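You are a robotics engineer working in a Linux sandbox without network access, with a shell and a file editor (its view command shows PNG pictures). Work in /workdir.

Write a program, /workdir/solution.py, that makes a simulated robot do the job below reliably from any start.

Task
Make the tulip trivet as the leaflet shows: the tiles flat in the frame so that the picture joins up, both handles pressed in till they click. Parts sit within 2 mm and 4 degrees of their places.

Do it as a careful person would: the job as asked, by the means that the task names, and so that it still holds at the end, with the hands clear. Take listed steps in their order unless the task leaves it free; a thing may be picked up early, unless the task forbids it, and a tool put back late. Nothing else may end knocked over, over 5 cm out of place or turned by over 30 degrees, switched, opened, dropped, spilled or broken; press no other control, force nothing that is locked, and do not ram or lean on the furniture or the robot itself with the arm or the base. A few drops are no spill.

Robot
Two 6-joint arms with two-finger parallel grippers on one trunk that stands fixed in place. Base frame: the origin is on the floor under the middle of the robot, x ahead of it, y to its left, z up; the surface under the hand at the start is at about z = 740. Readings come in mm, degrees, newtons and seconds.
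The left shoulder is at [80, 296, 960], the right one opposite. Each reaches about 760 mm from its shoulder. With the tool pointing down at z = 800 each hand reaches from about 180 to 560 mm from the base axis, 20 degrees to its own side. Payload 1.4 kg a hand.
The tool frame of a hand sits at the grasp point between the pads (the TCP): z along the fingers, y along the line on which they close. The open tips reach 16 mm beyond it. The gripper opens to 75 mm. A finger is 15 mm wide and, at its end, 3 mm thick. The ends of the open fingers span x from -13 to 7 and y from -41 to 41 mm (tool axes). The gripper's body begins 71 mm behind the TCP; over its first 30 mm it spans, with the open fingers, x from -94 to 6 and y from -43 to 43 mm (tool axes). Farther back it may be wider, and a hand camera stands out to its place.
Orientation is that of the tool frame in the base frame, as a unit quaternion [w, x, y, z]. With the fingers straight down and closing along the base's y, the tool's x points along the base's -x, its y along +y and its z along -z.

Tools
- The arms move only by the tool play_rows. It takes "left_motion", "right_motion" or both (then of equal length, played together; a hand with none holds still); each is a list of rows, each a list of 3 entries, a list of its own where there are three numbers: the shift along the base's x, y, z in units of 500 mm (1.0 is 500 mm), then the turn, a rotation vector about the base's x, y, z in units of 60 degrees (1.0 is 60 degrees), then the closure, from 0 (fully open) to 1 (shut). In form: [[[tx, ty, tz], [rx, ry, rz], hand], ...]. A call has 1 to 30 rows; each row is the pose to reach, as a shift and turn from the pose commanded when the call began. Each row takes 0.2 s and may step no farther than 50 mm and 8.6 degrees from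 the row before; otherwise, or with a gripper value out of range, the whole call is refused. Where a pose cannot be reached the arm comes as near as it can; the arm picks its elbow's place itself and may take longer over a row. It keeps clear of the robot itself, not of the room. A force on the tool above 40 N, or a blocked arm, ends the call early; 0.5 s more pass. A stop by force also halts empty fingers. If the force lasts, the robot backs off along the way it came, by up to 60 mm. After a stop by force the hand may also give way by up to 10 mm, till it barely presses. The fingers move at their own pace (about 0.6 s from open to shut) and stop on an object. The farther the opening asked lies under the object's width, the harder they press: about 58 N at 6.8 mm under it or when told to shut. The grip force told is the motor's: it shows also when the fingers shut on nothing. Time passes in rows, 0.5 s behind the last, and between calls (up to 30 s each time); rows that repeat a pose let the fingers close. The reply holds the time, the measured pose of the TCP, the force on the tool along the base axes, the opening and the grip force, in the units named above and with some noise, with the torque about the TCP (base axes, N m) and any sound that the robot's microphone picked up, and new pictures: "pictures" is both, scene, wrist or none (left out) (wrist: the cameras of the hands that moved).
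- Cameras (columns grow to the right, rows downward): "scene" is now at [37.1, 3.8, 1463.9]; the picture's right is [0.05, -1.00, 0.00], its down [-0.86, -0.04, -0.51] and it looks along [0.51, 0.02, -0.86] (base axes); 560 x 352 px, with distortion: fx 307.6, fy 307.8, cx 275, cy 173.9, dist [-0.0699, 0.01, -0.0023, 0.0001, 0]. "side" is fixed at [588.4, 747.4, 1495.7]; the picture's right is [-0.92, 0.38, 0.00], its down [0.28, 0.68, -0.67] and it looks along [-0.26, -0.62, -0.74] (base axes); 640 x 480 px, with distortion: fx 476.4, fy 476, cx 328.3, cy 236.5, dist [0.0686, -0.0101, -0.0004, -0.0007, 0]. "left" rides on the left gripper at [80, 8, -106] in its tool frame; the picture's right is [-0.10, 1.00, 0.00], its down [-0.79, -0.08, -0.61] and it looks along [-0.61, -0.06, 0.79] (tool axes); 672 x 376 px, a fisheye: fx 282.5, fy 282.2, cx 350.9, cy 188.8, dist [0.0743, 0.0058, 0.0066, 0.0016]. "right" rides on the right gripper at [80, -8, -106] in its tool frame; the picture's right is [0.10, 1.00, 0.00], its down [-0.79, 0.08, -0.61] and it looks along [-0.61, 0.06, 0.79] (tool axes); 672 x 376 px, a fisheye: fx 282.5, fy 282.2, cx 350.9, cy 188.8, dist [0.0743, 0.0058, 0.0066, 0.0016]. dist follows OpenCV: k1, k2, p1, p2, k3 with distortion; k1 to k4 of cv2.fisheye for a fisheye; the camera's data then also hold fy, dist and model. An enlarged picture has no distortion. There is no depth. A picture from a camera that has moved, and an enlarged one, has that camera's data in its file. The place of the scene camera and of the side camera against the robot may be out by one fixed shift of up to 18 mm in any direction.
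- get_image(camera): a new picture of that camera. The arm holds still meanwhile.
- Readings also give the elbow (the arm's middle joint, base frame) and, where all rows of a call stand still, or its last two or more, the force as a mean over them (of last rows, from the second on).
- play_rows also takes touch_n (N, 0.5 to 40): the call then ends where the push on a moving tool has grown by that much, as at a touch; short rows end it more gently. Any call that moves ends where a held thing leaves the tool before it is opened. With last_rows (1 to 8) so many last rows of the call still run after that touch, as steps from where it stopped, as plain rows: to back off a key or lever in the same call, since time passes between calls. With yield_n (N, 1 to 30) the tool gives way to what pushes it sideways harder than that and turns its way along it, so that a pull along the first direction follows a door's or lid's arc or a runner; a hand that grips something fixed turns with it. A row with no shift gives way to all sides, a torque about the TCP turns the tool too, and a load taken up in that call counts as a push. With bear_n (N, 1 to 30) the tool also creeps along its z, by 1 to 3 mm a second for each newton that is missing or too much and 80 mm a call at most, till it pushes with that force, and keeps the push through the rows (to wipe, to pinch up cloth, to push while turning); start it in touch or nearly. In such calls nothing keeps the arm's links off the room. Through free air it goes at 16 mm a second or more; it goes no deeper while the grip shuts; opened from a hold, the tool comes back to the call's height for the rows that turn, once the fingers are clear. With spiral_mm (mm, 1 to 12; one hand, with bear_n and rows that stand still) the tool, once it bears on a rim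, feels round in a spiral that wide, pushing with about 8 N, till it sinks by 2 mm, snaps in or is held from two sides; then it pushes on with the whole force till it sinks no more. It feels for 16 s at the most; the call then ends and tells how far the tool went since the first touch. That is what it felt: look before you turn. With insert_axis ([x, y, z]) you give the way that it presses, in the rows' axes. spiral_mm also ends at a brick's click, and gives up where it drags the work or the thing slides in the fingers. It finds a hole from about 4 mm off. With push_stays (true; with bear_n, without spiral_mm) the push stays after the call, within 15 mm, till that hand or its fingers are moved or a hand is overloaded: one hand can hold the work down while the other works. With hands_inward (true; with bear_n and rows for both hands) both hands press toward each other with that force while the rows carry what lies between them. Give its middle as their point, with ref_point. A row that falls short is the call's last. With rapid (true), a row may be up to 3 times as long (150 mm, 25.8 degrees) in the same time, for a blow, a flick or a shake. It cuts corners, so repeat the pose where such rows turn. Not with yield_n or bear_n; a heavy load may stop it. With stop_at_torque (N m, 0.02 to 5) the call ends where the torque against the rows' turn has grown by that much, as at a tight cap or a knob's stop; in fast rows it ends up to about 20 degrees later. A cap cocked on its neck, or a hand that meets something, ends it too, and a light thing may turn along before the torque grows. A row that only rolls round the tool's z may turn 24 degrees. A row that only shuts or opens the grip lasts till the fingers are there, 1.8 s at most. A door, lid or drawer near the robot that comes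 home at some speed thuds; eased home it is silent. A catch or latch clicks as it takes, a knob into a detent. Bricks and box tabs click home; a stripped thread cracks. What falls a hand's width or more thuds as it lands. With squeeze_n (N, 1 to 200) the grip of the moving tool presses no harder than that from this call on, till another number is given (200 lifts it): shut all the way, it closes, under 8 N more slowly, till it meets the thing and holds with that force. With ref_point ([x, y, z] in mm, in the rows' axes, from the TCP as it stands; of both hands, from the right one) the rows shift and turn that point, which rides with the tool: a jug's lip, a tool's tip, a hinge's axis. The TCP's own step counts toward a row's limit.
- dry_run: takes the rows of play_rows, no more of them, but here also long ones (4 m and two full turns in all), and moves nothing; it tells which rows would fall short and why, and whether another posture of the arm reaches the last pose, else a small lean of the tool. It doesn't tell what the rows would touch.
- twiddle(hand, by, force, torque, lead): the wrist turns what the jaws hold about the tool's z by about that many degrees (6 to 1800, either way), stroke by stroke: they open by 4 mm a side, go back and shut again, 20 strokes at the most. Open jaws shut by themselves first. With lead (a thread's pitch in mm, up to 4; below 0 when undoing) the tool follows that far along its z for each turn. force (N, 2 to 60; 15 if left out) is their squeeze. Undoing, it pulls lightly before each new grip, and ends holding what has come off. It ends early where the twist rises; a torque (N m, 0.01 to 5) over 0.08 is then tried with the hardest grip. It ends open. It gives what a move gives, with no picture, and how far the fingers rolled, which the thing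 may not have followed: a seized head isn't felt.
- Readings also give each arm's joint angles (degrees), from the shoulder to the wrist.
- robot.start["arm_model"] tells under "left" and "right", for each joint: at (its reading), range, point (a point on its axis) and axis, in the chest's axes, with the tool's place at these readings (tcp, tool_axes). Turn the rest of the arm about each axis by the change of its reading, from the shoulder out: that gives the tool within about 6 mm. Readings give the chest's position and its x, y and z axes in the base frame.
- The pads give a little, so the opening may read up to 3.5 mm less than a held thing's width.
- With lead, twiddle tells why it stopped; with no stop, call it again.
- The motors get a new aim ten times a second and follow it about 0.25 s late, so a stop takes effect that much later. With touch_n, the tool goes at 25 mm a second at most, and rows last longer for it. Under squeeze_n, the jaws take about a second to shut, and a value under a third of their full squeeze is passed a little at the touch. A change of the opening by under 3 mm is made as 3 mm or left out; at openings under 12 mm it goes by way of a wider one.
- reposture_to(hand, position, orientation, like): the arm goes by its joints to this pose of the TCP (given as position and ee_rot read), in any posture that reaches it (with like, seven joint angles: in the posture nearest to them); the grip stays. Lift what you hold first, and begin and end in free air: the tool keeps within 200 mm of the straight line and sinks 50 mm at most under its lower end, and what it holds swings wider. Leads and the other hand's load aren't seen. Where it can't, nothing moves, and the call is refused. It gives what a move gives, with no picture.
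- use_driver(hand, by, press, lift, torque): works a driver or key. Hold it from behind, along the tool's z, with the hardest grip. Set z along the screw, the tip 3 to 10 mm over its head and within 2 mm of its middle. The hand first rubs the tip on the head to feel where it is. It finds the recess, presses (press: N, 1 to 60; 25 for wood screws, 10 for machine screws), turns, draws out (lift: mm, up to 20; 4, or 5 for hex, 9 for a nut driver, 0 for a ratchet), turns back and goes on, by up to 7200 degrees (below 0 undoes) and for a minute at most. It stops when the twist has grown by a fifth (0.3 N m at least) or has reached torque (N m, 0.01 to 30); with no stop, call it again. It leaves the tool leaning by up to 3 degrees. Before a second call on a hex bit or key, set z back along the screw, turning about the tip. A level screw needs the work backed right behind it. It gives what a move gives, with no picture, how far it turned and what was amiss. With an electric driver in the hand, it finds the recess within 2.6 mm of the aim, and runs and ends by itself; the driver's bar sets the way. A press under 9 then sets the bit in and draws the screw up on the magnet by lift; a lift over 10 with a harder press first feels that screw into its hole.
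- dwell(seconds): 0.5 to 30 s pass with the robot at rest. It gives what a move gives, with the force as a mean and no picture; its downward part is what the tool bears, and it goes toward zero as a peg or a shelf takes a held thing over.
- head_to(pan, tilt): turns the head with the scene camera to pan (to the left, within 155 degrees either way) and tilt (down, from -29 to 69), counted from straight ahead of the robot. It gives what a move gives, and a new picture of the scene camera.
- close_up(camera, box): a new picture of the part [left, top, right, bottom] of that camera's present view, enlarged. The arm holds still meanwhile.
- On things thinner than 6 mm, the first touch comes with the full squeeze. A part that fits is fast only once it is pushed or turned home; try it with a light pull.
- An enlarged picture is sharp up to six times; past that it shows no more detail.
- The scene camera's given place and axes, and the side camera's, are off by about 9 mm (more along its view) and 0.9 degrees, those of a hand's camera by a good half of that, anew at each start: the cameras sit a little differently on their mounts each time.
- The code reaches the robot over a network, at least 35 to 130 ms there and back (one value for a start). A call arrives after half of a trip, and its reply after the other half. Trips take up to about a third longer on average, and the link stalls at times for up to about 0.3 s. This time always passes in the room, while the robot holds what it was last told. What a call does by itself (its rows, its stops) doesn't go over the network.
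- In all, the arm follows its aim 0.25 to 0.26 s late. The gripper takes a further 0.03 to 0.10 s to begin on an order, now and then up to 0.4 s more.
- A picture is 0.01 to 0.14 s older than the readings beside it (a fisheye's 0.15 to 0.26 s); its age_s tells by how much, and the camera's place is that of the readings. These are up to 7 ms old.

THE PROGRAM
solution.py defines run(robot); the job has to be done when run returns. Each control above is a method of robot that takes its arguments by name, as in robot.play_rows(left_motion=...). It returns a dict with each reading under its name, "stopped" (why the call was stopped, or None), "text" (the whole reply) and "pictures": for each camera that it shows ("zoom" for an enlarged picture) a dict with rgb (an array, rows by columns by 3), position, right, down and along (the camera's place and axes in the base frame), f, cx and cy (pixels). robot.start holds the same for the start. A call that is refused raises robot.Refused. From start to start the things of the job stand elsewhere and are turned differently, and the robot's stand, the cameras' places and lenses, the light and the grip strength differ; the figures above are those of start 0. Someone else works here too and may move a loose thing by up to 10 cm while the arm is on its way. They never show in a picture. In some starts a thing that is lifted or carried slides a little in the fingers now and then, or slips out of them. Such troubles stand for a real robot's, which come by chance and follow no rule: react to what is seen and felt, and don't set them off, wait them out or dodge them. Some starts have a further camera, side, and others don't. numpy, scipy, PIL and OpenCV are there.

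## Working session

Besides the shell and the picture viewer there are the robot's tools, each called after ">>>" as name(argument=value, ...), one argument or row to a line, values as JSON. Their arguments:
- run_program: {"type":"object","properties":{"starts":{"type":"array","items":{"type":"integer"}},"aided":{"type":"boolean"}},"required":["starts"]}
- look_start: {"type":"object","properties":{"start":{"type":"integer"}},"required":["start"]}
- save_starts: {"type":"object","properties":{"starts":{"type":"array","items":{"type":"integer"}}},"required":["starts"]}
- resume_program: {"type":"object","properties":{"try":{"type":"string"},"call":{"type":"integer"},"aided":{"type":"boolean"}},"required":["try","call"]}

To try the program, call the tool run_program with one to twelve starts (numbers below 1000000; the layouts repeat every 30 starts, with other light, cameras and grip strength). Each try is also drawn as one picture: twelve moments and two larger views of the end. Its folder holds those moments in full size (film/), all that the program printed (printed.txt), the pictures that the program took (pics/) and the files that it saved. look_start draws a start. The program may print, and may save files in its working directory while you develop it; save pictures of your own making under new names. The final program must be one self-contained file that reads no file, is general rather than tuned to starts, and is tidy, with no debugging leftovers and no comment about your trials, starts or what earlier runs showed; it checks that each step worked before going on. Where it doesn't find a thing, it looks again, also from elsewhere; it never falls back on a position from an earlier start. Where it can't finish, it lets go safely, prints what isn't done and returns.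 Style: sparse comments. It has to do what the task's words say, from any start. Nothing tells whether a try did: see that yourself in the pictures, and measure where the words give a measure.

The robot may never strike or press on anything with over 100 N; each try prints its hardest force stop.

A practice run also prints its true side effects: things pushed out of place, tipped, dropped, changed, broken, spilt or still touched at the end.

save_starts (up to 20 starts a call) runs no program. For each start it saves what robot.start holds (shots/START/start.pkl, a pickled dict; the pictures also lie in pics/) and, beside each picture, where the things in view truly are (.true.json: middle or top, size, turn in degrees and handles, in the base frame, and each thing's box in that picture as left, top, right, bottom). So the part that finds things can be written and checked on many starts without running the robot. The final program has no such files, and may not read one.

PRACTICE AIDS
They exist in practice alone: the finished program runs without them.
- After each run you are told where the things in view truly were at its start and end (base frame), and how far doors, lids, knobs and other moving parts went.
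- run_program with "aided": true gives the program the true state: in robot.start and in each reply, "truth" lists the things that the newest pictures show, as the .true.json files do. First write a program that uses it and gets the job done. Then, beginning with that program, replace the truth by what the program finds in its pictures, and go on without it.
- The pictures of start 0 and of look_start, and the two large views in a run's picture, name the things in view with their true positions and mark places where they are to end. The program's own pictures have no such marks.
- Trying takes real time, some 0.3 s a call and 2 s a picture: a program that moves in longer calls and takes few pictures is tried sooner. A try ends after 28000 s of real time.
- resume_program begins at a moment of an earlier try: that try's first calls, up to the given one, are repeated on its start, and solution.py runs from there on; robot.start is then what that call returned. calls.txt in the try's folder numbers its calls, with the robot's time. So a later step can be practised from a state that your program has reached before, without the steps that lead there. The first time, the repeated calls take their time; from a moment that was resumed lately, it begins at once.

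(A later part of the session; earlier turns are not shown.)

```bash
cd /workdir; cat src/job.py
```

```text
# ---------------------------------------------------------------- the job

ORDER = [TILES[k] for k in (1, 0, 2, 4, 3, 5)] + list(HANDLES)
TILE_SQUEEZE, TUBE_SQUEEZE, RUB_FORCE, RUB_FRICTION = 25, 200, 5.0, 0.45
SETBACKS = 30
SETBACKS = 12  #DBG


def seated(name, T):
    return near(seat_of(name), T, 3.0, 2.4) and tilt_of(T) < 2.8


def holes_under(T):
    """The seat whose holes hold the pins of a handle with this pose, or None."""
    seats = (seat @ turn for seat in HANDLE_SEATS for turn in (np.eye(4), FLIP))
    return next((seat for seat in seats if near(seat, T, 6.0, 4.5) and tilt_of(T) < 12), None)


class Job(Rig):

    def __init__(self, robot):
        super().__init__(robot)
        self.seen = set()

    def gather(self, views, found):
        """Adds the parts that are still missing and that these views show."""
        for name in self.done - set(found):
            T = self.parts[name]
            if name in HANDLES or fit_tile(best_view(views, T[:3, 3]), name, T, sure=(1.0, 1.0))[1] > 0.62:
                found[name] = T
        new = find_tiles(views, [name for name in TILES if name not in found])
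        missing = [name for name in HANDLES if name not in found]
        if missing:
            new.update(zip(missing, find_handles(views, found | new, len(missing))))
        for name, T in new.items():
            found[name] = resting(name, T, views[0].T[:3, 3], *relief(found, name, 0))

    def views_round(self):
        """Views of the table: from the head at several angles, then from the hands."""
        for pan, tilt in ((0, 58), (14, 52), (-14, 52), (0, 66)):
            views, base = self.head_views(pan, tilt)
            log('  base', base is not None and gap(self.arms[0].base, base))  #DBG
            if views and not (LEAFLET in self.parts and near(self.arms[0].base, base, 8.0, 8.0)):
                self.parts[LEAFLET] = find_leaflet(views[0])
                for arm in self.arms:
                    arm.base, arm.calibrated = base, False
            if views:
                yield views
        for arm, side in zip(self.arms, (1, -1)) if LEAFLET in self.parts else ():
            self.calibrate(arm)
            for x, y, yaw in ((300, 60, -30), (450, 130, -20), (450, 380, 20), (330, 430, 40)):
                self.travel(arm, arm.base @ pose(rz(side * yaw) @ ry(-25) @ DOWN, [x, side * y, BOARD_HEIGHT + 170]))
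                yield [self.look(arm)]
            self.park(arm)

    def survey(self):
        self.park(*self.arms)
        found, self.seen = {}, set()
        for views in self.views_round():
            self.gather(views, found)
            if all(name in found for name in ORDER):
                break
        self.done = {name for name in self.done if found.get(name) is self.parts[name]}
        self.parts = found | {name: T for name, T in self.parts.items() if name == LEAFLET}
        log('survey', {n[:6]: (T[:3, 3].round().tolist(), round(tilt_of(T))) for n, T in found.items() if n not in self.done})  #DBG
        if LEAFLET not in self.parts:
            raise Setback('the kit is not in sight')

    def spot_tile(self, view, name, T, radius):
        M, alike = fit_tile(view, name, T)
        if alike < 0.85:
            starts = [nudged(T, np.append([0, 0, 0], tip * view.T[:3, 0])) for tip in (10, -10, 25, -25)]
            starts.append(match_tile(view, [name], T, np.clip(radius, 12, 30), range(-16, 17, 8), LEVEL)[2])
            M, alike = max([(M, alike)] + [fit_tile(view, name, S) for S in starts], key=lambda fit: fit[1])
        if alike < 0.7 and radius:
            S = identify_tile(view, [name], T[:3, 3], radius)[2]
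            if S is not None:
                M, alike = max((M, alike), fit_tile(view, name, S), key=lambda fit: fit[1])
        keep('tile', view, name=name, T=T, M=M, share=alike)  #DBG
        log('  spot', name, alike, gap(T, M))  #DBG
        return M if alike > 0.62 else None

    def zoom(self, arm, view, T):
        uv = view.project(HANDLE_SKIN, T)
        box = np.clip([*uv.min(0) - 22, *uv.max(0) + 22], 0, [view.w, view.h] * 2)
        return self.hand_view(arm, box) if min(box[2:] - box[:2]) > 30 else view

    def spot_handle(self, views, name, T, radius):
        """views: {arm: view}; the first one finds the handle, and all of them, enlarged, fix its pose."""
        view = next(iter(views.values()))
        M, share, _ = fit_handle([view], T)
        if radius and not edge_on(view, T):
            M, share, _ = best_handle(view, look_alikes(view, T) + [M])
        if share < 0.65:
            steps = T[:3, :2].T * [[1], [0.6]] if edge_on(view, T) else view.T[:3, :2].T
            M, share, _ = best_handle(view, [M] + [shifted(T, d) for d in 5 * ring(6)[:, :2] @ steps])
        for reach in (20, radius):
            if share < 0.65 and 20 <= reach <= radius:
                share, M = max((share, M), identify_handle(view, middle_of(name, T), reach), key=lambda f: f[0])
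        views = [self.zoom(arm, view, M) for arm, view in views.items()]
        M, share, _ = max((fit_handle(views[:1], start) for start in (M, T)), key=lambda fit: fit[1] * fit[2])
        if share < 0.82 and not edge_on(views[0], M):
            M, share, _ = best_handle(views[0], look_alikes(views[0], M))
        if len(views) > 1:
            M = fit_handle(views, M, (2.5, 1.5, 1.0, 0.7))[0]
        for view in views:  #DBG
            keep('handle', view, name=name, T=T, M=M, share=share)  #DBG
        log('  spot', len(views), name, share, edge_on(views[0], M), gap(T, M))  #DBG
        twins = [middle_of(n, self.parts[n]) for n in HANDLES if n != name and n in self.parts]
        return M if share > 0.55 and all(np.linalg.norm(middle_of(name, M) - p) > 15 for p in twins) else None

    def sight(self, arm, name, radius=0, also=None):
        """Looks from one hand or both and notes where a part is; it is sought so far round where it should be."""
        views = {a: self.look(a) for a in (arm, also) if a}
        self.seen.add(name)
        holders = [a for a in self.arms if a.load == name]
        T = holders[0].pose @ holders[0].hold if holders else self.parts[name]
        if name in TILES and not shows_face(inv(T) @ views[arm].T, 0.33):
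            return T
        T = self.spot_tile(views[arm], name, T, radius) if name in TILES else self.spot_handle(views, name, T, radius)
        if T is None:
            raise Setback('the %s is not where it was' % name)
        if name in TILES and arm.sees_kit and not holders and seated(name, T):
            self.done.add(name)
        self.parts[name] = T
        for holder in holders:
            holder.hold = inv(holder.pose) @ T
        return T

    def free_seats(self):
        return [S for S in HANDLE_SEATS if not any(near(S, pose(None, self.parts[n][:3, 3]), 20, 20) for n in self.done)]

    def plan(self, name, aside=False):
        if name in TILES:
            return plan_tile(name, self.parts, self.arms, aside)
        return plan_handle(name, self.parts, self.arms, self.free_seats(), aside)

    def close_in(self, name, planner):
        """Brings a hand down round a part, or onto it; gives the plan that was followed."""
        plan, moved = None, np.inf
        for attempt in range(6):
            plan = planner() if attempt < 2 or moved > 3 else plan
            if plan is None or name in self.done:
                return None
            log('plan', name, plan.arm.hand, plan.cost, plan.opening, 'lean', 180 - tilt_of(self.parts[name] @ plan.grip), apply(plan.grip, PAD), plan.rest is not None)  #DBG
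            arm, goal = plan.arm, self.parts[name] @ plan.grip
            above = shifted(goal, STAND_OFF * way_out(goal))
            if moved < 15 and rows_between(arm.pose, above) < 1.7 and abs(arm.opening - plan.opening) < 10:
                break
            if attempt == 5:
                raise Setback('the %s does not hold still' % name)
            self.park(self.other(arm))
            arm.closure = 1 - plan.opening / 75
            self.travel(arm, above)
            moved = np.linalg.norm(np.concatenate(gap(self.parts[name], self.sight(arm, name, 110))) * [1, 1, 1, 0.6, 0.6, 0.6])
        arm.closure = 1 - plan.opening / 75
        self.follow(arm, line(arm.pose, above, 0.5) + line(above, arm.before(goal), 0.5), goal)
        return plan

    def pick(self, name, aside=False):
        """Takes a part up; gives the plan that was followed, or None where no grip reaches it."""
        plan = self.close_in(name, lambda: self.plan(name, aside))
        if plan is None:
            return None
        arm, (upward, turned) = plan.arm, (1.1, 3) if name in TILES else (2.0, 6)
        for attempt in range(4):
            goal = self.sight(arm, name) @ plan.grip
            shift, turn = gap(goal, arm.pose)
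            log('  at grip', shift, turn)  #DBG
            if np.linalg.norm(shift[:2]) < 2.0 + 0.3 * attempt and abs(shift[2]) < upward + 0.3 * attempt and np.linalg.norm(turn) < turned:
                break
            if attempt == 3 or np.linalg.norm(shift[:2]) > 10 or abs(shift[2]) > 20:
                raise Setback('the fingers do not get round the %s' % name)
            self.reach(arm, goal, (1.5, upward), 3)
        self.take(arm, name)
        return plan

    def take(self, arm, name):
        self.grip(arm, 0, squeeze_n=TILE_SQUEEZE if name in TILES else TUBE_SQUEEZE)
        log('  gripped', arm.opening, self.reply[arm.hand + '_grip_force'])  #DBG
        if not fills(name, arm.opening):
            raise Setback('the fingers missed the %s' % name)
        arm.load, arm.hold = name, inv(arm.pose) @ self.parts[name]

    def let_go(self, arm, opening):
        arm.load = None
        self.grip(arm, opening)
        self.lift(arm, 30)

    def put_down(self, arm, rest):
        name = arm.load
        grip = inv(arm.hold)
        self.travel(arm, shifted(rest, 12 * UP) @ grip)
        try:
            self.sight(arm, name)
        except Setback:
            pass
        self.reach(arm, set_down(name, rest @ grip @ arm.hold, inv(arm.hold), 0) @ inv(arm.hold))
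        rest = self.parts[name]
        self.let_go(arm, 64 if name in TILES else TUBE_OPENING)
        self.parts[name] = pose(rz(yaw_of(rest)), [*rest[:2, 3], TABLE + TILE_THICK]) if name in TILES else lying(rest)

    def seat_tile(self, arm):
        name = arm.load
        hover, maps = hover_of(name), relief(self.parts, name, 0)
        self.travel(arm, shifted(hover, 5 * UP) @ inv(arm.hold))
        self.sight(arm, name)
        for attempt in range(6):
            goal = hover @ inv(arm.hold)
            if arm.strain(goal, 1.0) == np.inf or clearance(maps[0], goal, gripper_skin(TILE_LET_GO)) < -2.0:
                raise Setback('the %s has shifted in the fingers' % name)
            self.reach(arm, goal, (0.55, 1.6), 8)
            T = self.sight(arm, name)
            log('  at hover', gap(hover, T), arm.q)  #DBG
            if arm.sees_kit and near(hover, T, 0.9 + 0.15 * attempt, 2.6):
                break
        if not (arm.sees_kit and near(hover, T, 4.0, 6.0)):
            raise Setback('the %s does not come over its pocket' % name)
        self.let_go(arm, TILE_LET_GO)
        self.parts[name] = seat_of(name)
        self.sight(arm, name, 30)
        log('seat' if name in self.done else 'SEAT', name, arm.hand, attempt, gap(hover, T)[0], '->', gap(seat_of(name), self.parts[name]), name in self.done)  #DBG
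        if name not in self.done:
            self.ease_in(name)

    def drag(self, name, way):
        """Draws a tile by so much, with the fingertips bearing on its face; tells whether they could get at it."""
        plan = self.close_in(name, lambda: plan_rub(self.parts[name], way, self.arms, relief(self.parts, name, *SPREADS)))
        if plan is None:
            return False
        arm, start, ahead = plan.arm, plan.arm.pose, unit(way)
        for force in (-RUB_FORCE * UP, RUB_FRICTION * RUB_FORCE * ahead):
            self.play({arm: line(arm.command, arm.bearing(arm.command, force), 0.15)})
        for attempt in range(5):
            left = way - gap(start @ pose(None, PAD), arm.pose @ pose(None, PAD))[0] * [1, 1, 0]
            log('  drag', left, arm.force)  #DBG
            if left @ ahead < 1.0:
                break
            self.play({arm: line(arm.command, shifted(arm.command, left @ arm.base[:3, :3]), 0.2)})
        was = self.parts[name]  #DBG
        self.parts[name] = shifted(self.parts[name], way - left)
        self.play({arm: line(arm.command, arm.read, 0.4)})
        self.lift(arm, 35)
        self.sight(arm, name, 40)
        log('DRAG', name, attempt, way, gap(was, self.parts[name]), name in self.done)  #DBG
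        return True

    def ease_in(self, name):
        """Draws a tile that has caught on a rim into its pocket."""
        way = gap(self.parts[name], seat_of(name))[0] * [1, 1, 0]
        return 0.1 < np.linalg.norm(way) < 20 and self.drag(name, way + 2.5 * unit(way))

    def peek(self, name):
        peek = plan_peek(middle_of(name, self.parts[name]), self.arms, relief(self.parts, None, 10))
        if peek is None:
            raise Setback('the %s is out of reach' % name)
        self.park(self.other(peek[0]))
        self.travel(*peek)
        self.sight(peek[0], name, 110)

    def make_room(self, name):
        """For a part that no grip reaches: draws it into its pocket or to where one does, or takes a neighbour away."""
        log('Room for', name, self.parts[name][:3, 3])  #DBG
        if name in TILES:
            if self.ease_in(name) or name in self.done:
                return
            way = plan_drag(name, self.parts, self.arms)
            if way is not None and self.drag(name, way):
                return
        middle = middle_of(name, self.parts[name])
        away = {n: np.linalg.norm(middle_of(n, self.parts[n]) - middle) for n in ORDER if n != name and n in self.parts.keys() - self.done}
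        for other in sorted(away, key=away.get):
            plan = away[other] < 130 and self.pick(other, aside=True)
            if plan:
                return self.put_down(plan.arm, plan.rest)
        raise Setback('no grip reaches the %s' % name)

    def hand_over(self, giver, meeting, grip):
        name, taker = giver.load, self.other(giver)
        self.travel(giver, meeting @ inv(giver.hold))
        goal = self.sight(giver, name) @ grip
        taker.closure = 1 - TUBE_OPENING / 75
        self.follow(taker, self.route(taker, backed(goal, 70)) + line(backed(goal, 70), taker.before(backed(goal, 32)), 0.4), backed(goal, 32))
        for attempt in range(7):
            goal = self.sight(taker, name) @ grip
            shift, turn = gap(goal @ pose(None, PAD), taker.pose @ pose(None, PAD))
            shift = shift @ goal[:3, :3]
            log('  at meeting', shift, turn, grippers_apart((giver.pose, 8), (taker.pose, taker.opening)))  #DBG
            if np.abs(shift).max() < 1.6 + 0.25 * attempt and np.linalg.norm(turn) < 4:
                break
            self.glide(taker, backed(goal, 20) if shift[2] < -15 and np.abs(shift[:2]).max() > 4 else goal)
        else:
            raise Setback('the hands do not meet')
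        self.take(taker, name)
        giver.load = None
        self.grip(giver, TUBE_LET_GO)
        self.glide(giver, backed(giver.pose, 50))
        self.sight(giver, name)
        self.sight(taker, name)
        self.park(giver)
        return taker

    def seat_handle(self, arm):
        name, seats = arm.load, self.free_seats()
        if holes_under(self.parts[name]) is not None:
            return self.press(arm, holes_under(self.parts[name]))
        self.lift(arm, 22)
        self.sight(arm, name, 10)
        maps = relief(self.parts, name, *SPREADS)
        if best_seat(arm, inv(arm.hold), seats, maps)[0] == np.inf:
            cost, meeting, grip = plan_meeting(arm, inv(arm.hold), self.other(arm), bar_takes(self.other(arm), seats, maps), maps, 5.0)
            if meeting is None:
                raise Setback('the %s cannot be handed over as it is held' % name)
            arm = self.hand_over(arm, meeting, grip)
        cost, seat = best_seat(arm, inv(arm.hold), seats, maps)
        if cost == np.inf:
            raise Setback('the %s cannot be set in as it is held' % name)
        self.travel(arm, shifted(seat, 21 * UP) @ inv(arm.hold))
        self.look(arm)
        watcher = self.watch(self.other(arm), seat)
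        for attempt in range(3):
            if self.insert(arm, seat, watcher):
                return self.press(arm, seat)
            self.glide(arm, shifted(seat, 18 * UP) @ inv(arm.hold), 0.2)
        raise Setback('the pins do not find their holes')

    def watch(self, arm, seat):
        goal = plan_watch(arm, seat, self.other(arm), relief(self.parts, None, 10))
        if goal is None:
            raise Setback('the %s hand cannot look on' % arm.hand)
        arm.closure = 0.0
        self.travel(arm, goal)
        return arm

    def insert(self, arm, seat, watcher):
        """Lines the pins up over their holes, seen from both hands, and works them in; tells whether they went."""
        name, hover = arm.load, shifted(seat, 14 * UP)
        for attempt in range(6):
            T = self.sight(watcher, name, also=arm)
            log('  at hover', gap(hover, T), arm.q)  #DBG
            if attempt and all(near(hover @ pin, T @ pin, 1.2 + 0.25 * attempt, 2.5) for pin in map(pose, [None] * 2, PIN_TIPS)):
                break
            self.reach(arm, hover @ inv(arm.hold), (0.8, 2.0), 6)
        if not (arm.sees_kit or watcher.sees_kit):
            raise Setback('the frame is not where it was')
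        self.glide(arm, shifted(seat, 2 * UP) @ inv(arm.hold), 0.1)
        self.play({arm: line(arm.command, arm.bearing(arm.read, -8 * UP), 0.15)})
        T = self.sight(watcher, name, also=arm)
        log('  inserted', gap(seat, T))  #DBG
        return holes_under(T) is not None

    def press(self, arm, seat):
        """Pushes harder and harder till the click is heard, and lets go."""
        name, easy, self.heard = arm.load, arm.read, ''
        try:
            for force in (14, 18, 22, 26, 30, 34, 46):
                self.play({arm: line(arm.command, arm.bearing(arm.read, -force * UP), 0.2 if force < 40 else 1.0)})
                log('  press', force, gap(seat, arm.pose @ arm.hold), arm.force, self.heard)  #DBG
                if 'snap' in self.heard or 'click' in self.heard:
                    break
        finally:
            if 'snap' in self.heard or 'click' in self.heard:
                self.done.add(name)
            log('PRESS', name, arm.hand, force, arm.force, self.heard, apply(inv(arm.hold), PAD))  #DBG
            arm.load, self.parts[name] = None, seat
        self.play({arm: line(arm.command, easy, 0.4)})
        self.let_go(arm, TUBE_OPENING)
        self.park(self.other(arm))

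    def place(self, name):
        plan = self.pick(name)
        if name in self.done:
            return
        if plan is None and name not in self.seen:
            self.peek(name)
        elif plan is None:
            self.make_room(name)
        elif plan.rest is not None:
            self.put_down(plan.arm, plan.rest)
        elif name in TILES:
            self.seat_tile(plan.arm)
        else:
            self.seat_handle(plan.arm)

    def recover(self):
        """Draws empty hands away, and lays what is held on the table."""
        for arm in self.arms:
            if arm.load in HANDLES and holes_under(self.parts[arm.load]) is not None:
                arm.load = None
        for arm in self.arms:
            if not arm.load and not arm.parked:
                self.grip(arm, min(arm.opening + 9, 75))
                self.glide(arm, backed(arm.pose, 45))
        self.park(*(arm for arm in self.arms if not arm.load))
        for arm in self.arms:
            if arm.load:
                self.lift(arm, 15)
                name, maps = arm.load, relief(self.parts, arm.load, *SPREADS)
                R = np.eye(3) if name in TILES else self.parts[name][:3, :3]
                rests = [(0.0, T @ pose(R, -R @ middle_of(name, np.eye(4)))) for T in free_rests(arm, maps)]
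                rest = plan_rest(name, [Plan(0.0, arm, inv(arm.hold), 0, None)], rests, maps, arm.opening + 10).rest
                if rest is None:
                    self.glide(arm, shifted(arm.pose, (2 - clearance(maps[2], self.parts[name], skin_of(name))) * UP))
                    self.let_go(arm, min(arm.opening + 9, 75))
                else:
                    self.put_down(arm, rest)

    def work(self):
        """Looks round and places what is not done yet; tells whether all was done already."""
        self.survey()
        todo = [name for name in ORDER if name not in self.done]
        for arm in self.arms:
            self.calibrate(arm)
        for name in todo:
            if name not in self.parts:
                raise Setback('the %s is not in sight' % name)
            for _ in range(6):
                if name not in self.done:
                    self.place(name)
            if name not in self.done:
                raise Setback('the %s does not go in' % name)
        return not todo

    def run(self):
        troubled = False
        for _ in range(SETBACKS):
            try:
                if troubled:
                    self.recover()
                troubled = False
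                if self.work():
                    return print('The trivet is made.')
            except (Setback, self.robot.Refused, np.linalg.LinAlgError) as trouble:
                print('Setback:', trouble)
                log('setback:', trouble)  #DBG
                dump(self)  #DBG
                troubled = True
                for arm in self.arms:
                    arm.mishaps += [] if arm.parked else [arm.q]
        try:
            self.recover()
            self.park(*self.arms)
        except (Setback, self.robot.Refused) as trouble:
            print('Setback:', trouble)
        print('Not done:', ', '.join(name for name in ORDER if name not in self.done))


def run(robot):
    Job(robot).run()
```

```bash
cd /workdir; cat src/plan.py src/site.py
```

```text
# ---------------------------------------------------------------- choosing grips

Plan = namedtuple('Plan', 'cost arm grip opening rest')
SPREADS, STAND_OFF = (7, 4, 2), 42.0
BITE, HOVER, TILE_LET_GO, RUB_OPENING = 7.0, 9.3, 61.0, 22.0
PAD = np.array([0.5, 0.0, 13.5])
REST_X, REST_YS = -160.0, (0.0, 90.0, -90.0, 180.0, -180.0, 270.0, -270.0)


def tile_grip(yaw, lean, slide, bite):
    """The tool in a tile's axes, with the fingertips so far below the painted face."""
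    R = ry(-lean) @ DOWN
    return pose(rz(yaw)) @ pose(R, [slide - (R @ PAD)[0], 0, -bite - (FINGER @ R.T)[:, 2].min()])


TILE_GRIPS = [((abs(lean - 5) / 20) ** 3 + (slide / 9) ** 2, tile_grip(yaw, lean, slide, BITE), slide)
              for yaw in range(0, 360, 90) for lean in range(-30, 51, 10) for slide in (0, 8, -8, 16, -16)]
RUBS = [((lean / 25) ** 2 + abs(slide) / 8, tile_grip(yaw, lean, slide, 0.0))
        for yaw in range(0, 360, 20) for lean in (0, 14, 28, 42) for slide in (0, -14)]


def hover_of(name):
    return shifted(seat_of(name), HOVER * UP)


def reach_cost(arm, T):
    """The strain of a pose and of the way in to it; a hand that is over it already is favoured."""
    cost, above = arm.strain(T), shifted(T, STAND_OFF * way_out(T))
    return cost + arm.strain(above, 1.0) / 4 + min(rows_between(arm.pose, above) / 5, 1.0) if cost < np.inf else cost


def pick_cost(arm, T, opening, maps):
    cost = reach_cost(arm, T)
    return cost + crowding(maps, T, opening, 1.4) if cost < np.inf else cost


def put_cost(arm, T, opening, maps):
    cost = arm.strain(T)
    if cost == np.inf:
        return cost
    return cost + max(72 - arm.rough_aim(T)[2], 0) / 16 + crowding(maps[1:], T, opening)


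def free_rests(arm, maps):
    """Level poses on the bare table, with room for the fingers all round."""
    spots = [(REST_X, arm.base[1, 3] + y) for y in REST_YS]
    area = box_skin((-48, -48, 1), (48, 48, 2), 5.0)
    spots = [p for p in spots if clearance(maps[0], pose(None, [*p, TABLE]), area) > 0]
    return [pose(rz(yaw), [*p, TABLE]) for p in spots[:3] for yaw in range(-180, 180, 20)]


def set_down(name, T, grip, tip):
    """A part's pose just over the table, tipped about the line on which the fingers close."""
    R = rot(tip * (T @ grip)[:3, 1]) @ T[:3, :3]
    lowest = min((skin_of(name) @ R[2]).min(), (apply(grip, FINGER_SKIN) @ R[2]).min())
    return pose(R, [T[0, 3], T[1, 3], TABLE + 1.5 - lowest])


def plan_rest(name, picks, rests, maps, opening):
    """The cheapest of the picks that can put a part down in one of the (cost, pose) rests."""
    best = Plan(np.inf, None, None, None, None)
    for tip in (0, 12, -12, 24, -24):
        for pick in picks:
            for later, T in rests:
                cost = pick.cost + later + 3.0 + abs(tip) / 6
                if cost < best.cost:
                    rest = set_down(name, T, pick.grip, tip)
                    cost += put_cost(pick.arm, rest @ pick.grip, opening, maps)
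                    if cost < best.cost:
                        best = pick._replace(cost=cost, rest=rest)
    return best


def tile_rests(name, arms, maps):
    """(cost, pose) of rests, by how easily the tile goes from there to its seat."""
    lasts = [(cost + put_cost(arm, hover_of(name) @ grip, TILE_LET_GO, maps), arm, grip)
             for arm in arms for cost, grip, slide in TILE_GRIPS if slide == 0 and shows_face(grip @ arm.mount, 0.39)]
    lasts = sorted((last for last in lasts if last[0] < np.inf), key=lambda last: last[0])[:14]
    rests = [shifted(T, TILE_THICK * UP) for T in free_rests(arms[0], maps)]
    return sorted(((min([cost + arm.strain(T @ grip) for cost, arm, grip in lasts] + [12.0]), T) for T in rests), key=lambda r: r[0])


def tile_picks(T, arms, maps):
    """Plans for taking a tile by two opposite faces, cheapest first; with less bite where there is no room for the full one."""
    for rise in (0.0, 2.0, 3.8):
        picks = [Plan(cost + extra + pick_cost(arm, T @ shifted(grip, rise * UP), opening, maps), arm, shifted(grip, rise * UP), opening, None)
                 for arm in arms for cost, grip, _ in TILE_GRIPS for opening, extra in ((67.0, 0.0), (60.0, 1.2))]
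        picks = sorted((p for p in picks if p.cost < np.inf), key=lambda p: p.cost)
        if picks:
            break
    return picks


def plan_tile(name, parts, arms, aside=False):
    """How to take a tile to its seat, or, where no one grip does both, to a rest on the table first."""
    maps = relief(parts, name, *SPREADS)
    picks = tile_picks(parts[name], arms, maps)
    plans = [p._replace(cost=p.cost + put_cost(p.arm, hover_of(name) @ p.grip, TILE_LET_GO, maps)) for p in picks
             if not aside and shows_face(p.grip @ p.arm.mount, 0.39)]
    if picks and min([p.cost for p in plans] + [np.inf]) > picks[0].cost + 3.0:
        plans.append(plan_rest(name, picks[:25], tile_rests(name, arms, maps), maps, TILE_LET_GO))
    return min((p for p in plans if p.cost < np.inf), key=lambda p: p.cost, default=None)


def plan_peek(point, arms, maps):
    """(arm, pose) for a close look at a point."""
    peeks = [(arm, pose(rz(yaw) @ ry(-lean) @ DOWN, point + rz(yaw) @ [-back, 0, 75]))
             for arm in arms for yaw in range(-90, 91, 30) for lean in (15, 35) for back in (0, 60, 120)]
    costs = [arm.strain(T, 8.0) + np.linalg.norm(T[:3, 3] - point) / 50 for arm, T in peeks]
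    return next((peeks[k] for k in np.argsort(costs) if costs[k] < np.inf and clearance(maps[0], peeks[k][1], gripper_skin(75)) > 20), None)


def plan_rub(T, way, arms, maps):
    """How to rest the fingertips on a tile's face and draw it by so much."""
    best, end = Plan(np.inf, None, None, None, None), shifted(T, way)
    for arm, (cost, grip) in itertools.product(arms, RUBS):
        cost += reach_cost(arm, T @ grip) + arm.strain(end @ grip)
        if cost < best.cost:
            cost += max(crowding(maps, shifted(M, 2 * UP) @ grip, RUB_OPENING) for M in (T, end))
            best = min(best, Plan(cost, arm, grip, RUB_OPENING, None), key=lambda p: p.cost)
    return best if best.cost < np.inf else None


def plan_drag(name, parts, arms):
    """The shift that takes a tile that no grip reaches to where one does."""
    T, maps = parts[name], relief(parts, name, *SPREADS)
    bare, = relief(parts, name, 0)
    floor = min(clearance(bare, T, TILE_SKIN), 0) - 2.0
    best = (np.inf, None)
    for d in ring(12):
        free = next(s for s in range(8, 110, 4) if s > 100 or clearance(bare, shifted(T, s * d), TILE_SKIN) < floor) - 8
        for length in {min(free, 35), free} if free > 10 else ():
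            picks = tile_picks(shifted(T, length * d), arms, maps)
            rub = picks and plan_rub(T, length * d, arms, maps)
            if rub:
                best = min(best, (rub.cost + picks[0].cost + length / 50, length * d), key=lambda b: b[0])
    return best[1]


# ---------------------------------------------------------------- choosing grips on handles
# A handle that lies is taken from above; the other hand then takes it over by its bar, in line with the pins.

TUBE_OPENING, TUBE_LET_GO, TUBE_BITE = 24.0, 15.0, 5.5
TUBE_PLACES = [(cost, np.array(point) * [s, 1, 1], np.array(along) * [s, 1, 1]) for s in (1, -1) for cost, point, along in (
    (0.0, (2, 0, 0), (1, 0, 0)), (0.3, (19, 0, 0), (1, 0, 0)), (0.9, (27, 0, -5), (0.7, 0, -0.7)), (1.3, (32, 0, -14.5), (0, 0, 1)))]
# Ways to get the fingers round the tube, tighter and tighter: cost, height map, opening, step aside, least bite.
TUBE_TRIES = ((0.0, 0, TUBE_OPENING, 0, 4.0), (0.8, 1, TUBE_OPENING, 0, 4.0), (1.6, 1, 18.0, 0, 4.0), (3.5, 2, 16.0, 0, 4.0),
              (5.0, 2, 18.0, 3, 4.0), (5.0, 2, 18.0, -3, 4.0), (8.0, 2, 16.0, 0, 1.5))
MEETINGS = [(x, y) for x in (300.0, 345.0) for y in (0.0, 70.0, -70.0)]


@functools.cache
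def pinch(lean, bite):
    """The tool on a tube that runs along x, with the fingertips so far past the tube's middle."""
    R = ry(-lean) @ DOWN
    pad = FINGER_SKIN[FINGER_SKIN[:, 1] == 0] @ R.T
    z = -bite - pad[:, 2].min()
    chord = pad[np.abs(pad[:, 2] + z) < 1.6, 0]
    return pose(R, [-(chord.min() + chord.max()) / 2, 0, z])


BAR_GRIPS = [((slide / 7) ** 2 + (lean / 30) ** 2, pose(None, [slide, 0, 0]) @ pinch(lean, 7.0))
             for slide in (0, 6, -6, 10, -10, 14, -14) for lean in (0, 15, 30)]


def handle_picks(name, T, arms, maps, own, places=TUBE_PLACES, leans=(0, 20, -20, 35, 45)):
    """Plans for taking a handle by its tube from above, cheapest first."""
    picks = []
    for extra, point, along in places:
        p, d = apply(T, point), T[:3, :3] @ along
        raised = shifted(T, np.clip(FIXED_HEIGHTS[cells(p[None])][0] + TUBE - p[2], 0, 3.0) * UP)
        for flip, lean in itertools.product((0, 180), leans) if abs(d[2]) < 0.7 else ():
            tool = pose(rz(np.degrees(np.arctan2(d[1], d[0])) + flip), apply(raised, point)) @ pinch(lean, TUBE_BITE)
            costs = [(reach_cost(arm, tool), arm) for arm in arms]
            if min(cost for cost, _ in costs) == np.inf or clearance(maps[0], tool, BODY_SKIN) < 3.0:
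                continue
            for tight, k, opening, aside, least in TUBE_TRIES:
                at, skin = shifted(tool, aside * tool[:3, 1]), gripper_skin(opening)
                rise = max(-clearance(m, shifted(at, d * way_out(at)), skin) for m in (maps[k], own) for d in (0, 8)) - 1.6
                if rise < TUBE_BITE - least:
                    grip = inv(raised) @ shifted(at, max(rise, 0) * UP)
                    picks += [Plan(cost + extra + tight + (abs(lean - 5) / 25) ** 3 + abs(d[2]), arm, grip, opening, None)
                              for cost, arm in costs if cost < np.inf]
                    break
    return sorted(picks, key=lambda p: p.cost)


def best_seat(arm, grip, seats, maps):
    """(cost, seat) for pressing a handle in with this grip."""
    if grip[2, 2] > -0.72 or abs(grip[2, 1]) > 0.45 or abs((grip @ [*PAD, 1])[0]) > 19:
        return np.inf, None
    return min(((put_cost(arm, seat @ turn @ grip, TUBE_OPENING, maps) + 4 * abs(grip[2, 1]), seat @ turn)
                for seat in seats for turn in (np.eye(4), FLIP)), key=lambda s: s[0])


def plan_meeting(giver, grip, taker, takes, maps, room=7.0):
    """(cost, the handle's pose, the taker's grip) for a hand-over low above the table."""
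    best = (np.inf, None, None)
    for turn in (np.eye(4), FLIP):
        for cost, take in takes:
            take = turn @ take
            if cost > best[0] or grip[:3, 2] @ take[:3, 2] > 0.45 or grippers_apart((grip, TUBE_LET_GO), (take, TUBE_OPENING)) < room:
                continue
            across = unit(grip[:3, 2] - take[:3, 2]) * (1 if giver.hand == 'right' else -1)
            up = -unit(grip[:3, 2] + take[:3, 2])
            for place, yaw, lean in itertools.product(MEETINGS, range(-40, 41, 20), (0, 20)):
                R = rz(yaw) @ ry(-lean) @ [np.cross(across, up), across, up]
                lowest = min((apply(T, BODY_SKIN) @ R[2]).min() for T in (grip, take))
                H = pose(R, [*apply(giver.base, [*place, 0])[:2], TABLE + max(58, 22 - lowest)])
                total = cost + (abs(yaw) + lean + abs(place[1]) / 3 + 3 * (H[2, 3] - TABLE - 58)) / 100 + giver.strain(H @ grip, 8.0)
                total += taker.strain(H @ take, 8.0) + taker.strain(backed(H @ take, 70)) / 4 if total < best[0] else 0
                if total < best[0] and min(clearance(maps[0], H @ T, gripper_skin(TUBE_OPENING)) for T in (grip, take)) > 15:
                    best = (total, H, take) if clearance(maps[0], H, HANDLE_SKIN) > 8 else best
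            break
    return best


def bar_takes(arm, seats, maps):
    takes = [(cost + best_seat(arm, grip, seats, maps)[0], grip) for cost, grip in BAR_GRIPS]
    return sorted((take for take in takes if take[0] < np.inf), key=lambda take: take[0])


def lying(T):
    """How a handle lies once it is let go on the table."""
    pins = -T[:3, 2] + 0.01 * T[:3, 1]
    R = rz(np.degrees(np.arctan2(pins[1], pins[0])) - 90) @ rx(97)
    middle = apply(T, HANDLE_MIDDLE) - R @ HANDLE_MIDDLE
    return pose(R, [middle[0], middle[1], TABLE + TUBE])


def plan_handle(name, parts, arms, seats, aside=False):
    """How to take a handle to one of the seats, or to a rest on the table first."""
    T, maps = parts[name], relief(parts, name, *SPREADS)
    takes, known = {arm: bar_takes(arm, seats, maps) for arm in arms}, {}

    def onward(pick):
        key = (pick.arm, *np.round(pick.grip[:3] / [0.3, 0.3, 0.3, 6]).ravel())
        if key not in known:
            taker = arms[1 - arms.index(pick.arm)]
            known[key] = min(best_seat(pick.arm, pick.grip, seats, maps)[0] + abs(apply(pick.grip, PAD)[0]) / 8,
                             2.0 + plan_meeting(pick.arm, pick.grip, taker, takes[taker], maps)[0])
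        return pick.cost + known[key]

    picks = handle_picks(name, T, arms, maps, relief({name: T}, None, 2)[0])
    best = Plan(np.inf, None, None, None, None)
    for pick in picks:
        if pick.cost < best.cost and not aside:
            best = min(best, pick._replace(cost=onward(pick)), key=lambda p: p.cost)
    if picks and best.cost > picks[0].cost + 6.0:
        rests = [R @ pose(T[:3, :3], -T[:3, :3] @ HANDLE_MIDDLE) for R in free_rests(arms[0], maps)]
        rests = [(min([12.0] + [onward(p) for p in handle_picks(name, lying(R), arms, maps, maps[2], TUBE_PLACES[2::4], (0,))]), R) for R in rests]
        best = min(best, plan_rest(name, picks[:15], rests, maps, TUBE_OPENING), key=lambda p: p.cost)
    return best if best.cost < np.inf else None


def plan_watch(arm, seat, other, maps):
    """A pose from which a hand's camera sees a seat's handle from the side, clear of the other arm."""
    best = (np.inf, None)
    for side, turn, lean, distance in itertools.product((1, -1), (0, 15, 30, 45), (20, 35), (110, 150, 190, 240)):
        R = rz(side * (90 - turn))
        T = pose(R @ ry(-lean) @ DOWN, [*(seat[:3, 3] - distance * R[:, 0])[:2], 68.0])
        cost = arm.strain(T, 8.0) + (turn / 35) ** 2 + distance / 90
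        if cost < best[0] and clearance(maps[0], T, gripper_skin(75)) > 15:
            if other.parked or grippers_apart((T, 75), (other.pose, 25)) > 40 and apart(arm.links(T), other.links(other.pose)) > 150:
                best = (cost, T)
    return best[1]


# ---------------------------------------------------------------- keeping clear

MAP_LOW, MAP_SIZE = np.array([-420, -780]), (840, 1560)


def box_skin(low, high, step):
    axes = [np.linspace(a, b, int((b - a) / step) + 2) for a, b in zip(low, high)]
    pts = np.stack(np.meshgrid(*axes), -1).reshape(-1, 3)
    return pts[((pts == low) | (pts == high)).any(1)]


def finger_section(z):
    """How far a finger reaches back, and how thick it is."""
    return (np.interp(z, [-60, -25.75, 1.35, 13.7, 15.2, 15.9], [-75, -40.1, -16.2, -5.5, -3.4, 0.0]),
            np.interp(z, [-60, -44.8, -11.4, 0.15, 15.9], [28, 22, 7.7, 5.6, 2.8]))


def finger_skin():
    levels = np.array([15.9, 15.2, 13.7, 11.5, 9, 6, 3, 0, -4, -9, -15, -22, -30, -40, -50, -60])
    return np.array([[x, y, z] for z, back, thick in zip(levels, *finger_section(levels))
                     for x in np.linspace(back, 6.85, 7) for y in (0, thick)])


FINGER_SKIN = finger_skin()
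BODY_SKIN = np.concatenate([box_skin((-98, -50, -101), (10, 50, -66), 16), box_skin((-102, -58, -200), (14, 58, -101), 24),
                            box_skin((52, -42, -142), (114, 42, -86), 16)])
TILE_SKIN = box_skin((-TILE_HALF, -TILE_HALF, -TILE_THICK), (TILE_HALF, TILE_HALF, 0), 1.4)
BALL = unit(box_skin((-1, -1, -1), (1, 1, 1), 0.9))
HANDLE_SKIN = np.concatenate([(SPINE[:, None] + SPINE_RADIUS[:, None, None] * BALL).reshape(-1, 3)] +
                             [(COLLARS[:, None] + r * ring(30) + z * UP).reshape(-1, 3) for r, z in ((7, 0), (5, 0), (5.5, 2.5))])
LEAFLET_SKIN = np.array([[x, y, np.clip(x * SHEET_UP[2] / SHEET_UP[0] + 10, 10, 270)] for x in range(-4, 200, 3) for y in range(-216, 217, 3)])


def skin_of(name):
    return HANDLE_SKIN if name in HANDLES else TILE_SKIN if name in TILES else LEAFLET_SKIN


def gripper_skin(opening):
    return np.concatenate([finger_points(FINGER_SKIN, opening, 1), finger_points(FINGER_SKIN, opening, -1), BODY_SKIN])


def fixed_heights():
    x, y = np.meshgrid(*(np.arange(n) + low for n, low in zip(MAP_SIZE, MAP_LOW)), indexing='ij')
    heights = np.full(MAP_SIZE, TABLE, np.float32)
    heights[(np.abs(x) <= BOARD[0]) & (np.abs(y) <= BOARD[1])] = 0.0
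    heights[(np.abs(np.abs(x) - FRAME[0] + 4) <= 13) & (np.abs(np.abs(y) - FRAME[1] + 4) <= 13)] = 9.0
    heights[(np.abs(x) <= FRAME[0]) & (np.abs(y) <= FRAME[1])] = FRAME_TOP
    for cx, cy in HOLDERS_AT:
        heights[(np.abs(x - cx) <= HOLDER[0]) & (np.abs(y - cy) <= HOLDER[1])] = HOLDER_TOP
    return heights


FIXED_HEIGHTS = fixed_heights()


def cells(pts):
    return tuple(np.clip(np.rint(pts[:, :2] - MAP_LOW).astype(int), 0, np.subtract(MAP_SIZE, 1)).T)


def relief(parts, without, *spreads):
    """Height maps of everything but one part, with each thing widened by so many mm."""
    heights = FIXED_HEIGHTS.copy()
    for name, T in parts.items():
        if name != without:
            pts = apply(T, skin_of(name))
            np.maximum.at(heights, cells(pts), pts[:, 2])
    return [cv2.dilate(heights, cv2.getStructuringElement(cv2.MORPH_ELLIPSE, (2 * s + 1,) * 2)) for s in spreads]


def clearance(heights, T, skin):
    pts = apply(T, skin)
    return float((pts[:, 2] - heights[cells(pts)]).min())


def resting(name, T, eye, heights):
    """The pose, slid along the line of sight till the part is no longer sunk into what is under it."""
    core = skin_of(name) * [0.7, 0.7, 1] if name in TILES else SPINE[SPINE[:, 2] > COLLAR_Z]
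    least = -2.0 if name in TILES else TUBE - 2.0
    step = unit(eye - T[:3, 3])
    return next(shifted(T, s * step) for s in range(61) if s == 60 or clearance(heights, shifted(T, s * step), core) > least)


def way_out(T):
    """The direction nearest to up in which open fingers leave what is between them."""
    return unit(UP - T[:3, 1] * T[2, 1])


def crowding(maps, T, opening, room=0.4):
    """Zero where the gripper has room at this pose and on its way in, infinite where it has none."""
    skin = gripper_skin(opening)
    for heights, cost in zip(maps, (0.0, 1.0, 3.0)):
        if all(clearance(heights, shifted(T, d * way_out(T)), skin) > room for d in (0, 7, 18)):
            return cost
    return np.inf


def apart(a, b):
    return cKDTree(a).query(b)[0].min()


def grippers_apart(A, B):
    """The least distance between two grippers, each given as (pose, opening)."""
    return apart(*(apply(T, gripper_skin(opening)) for T, opening in (A, B)))
```

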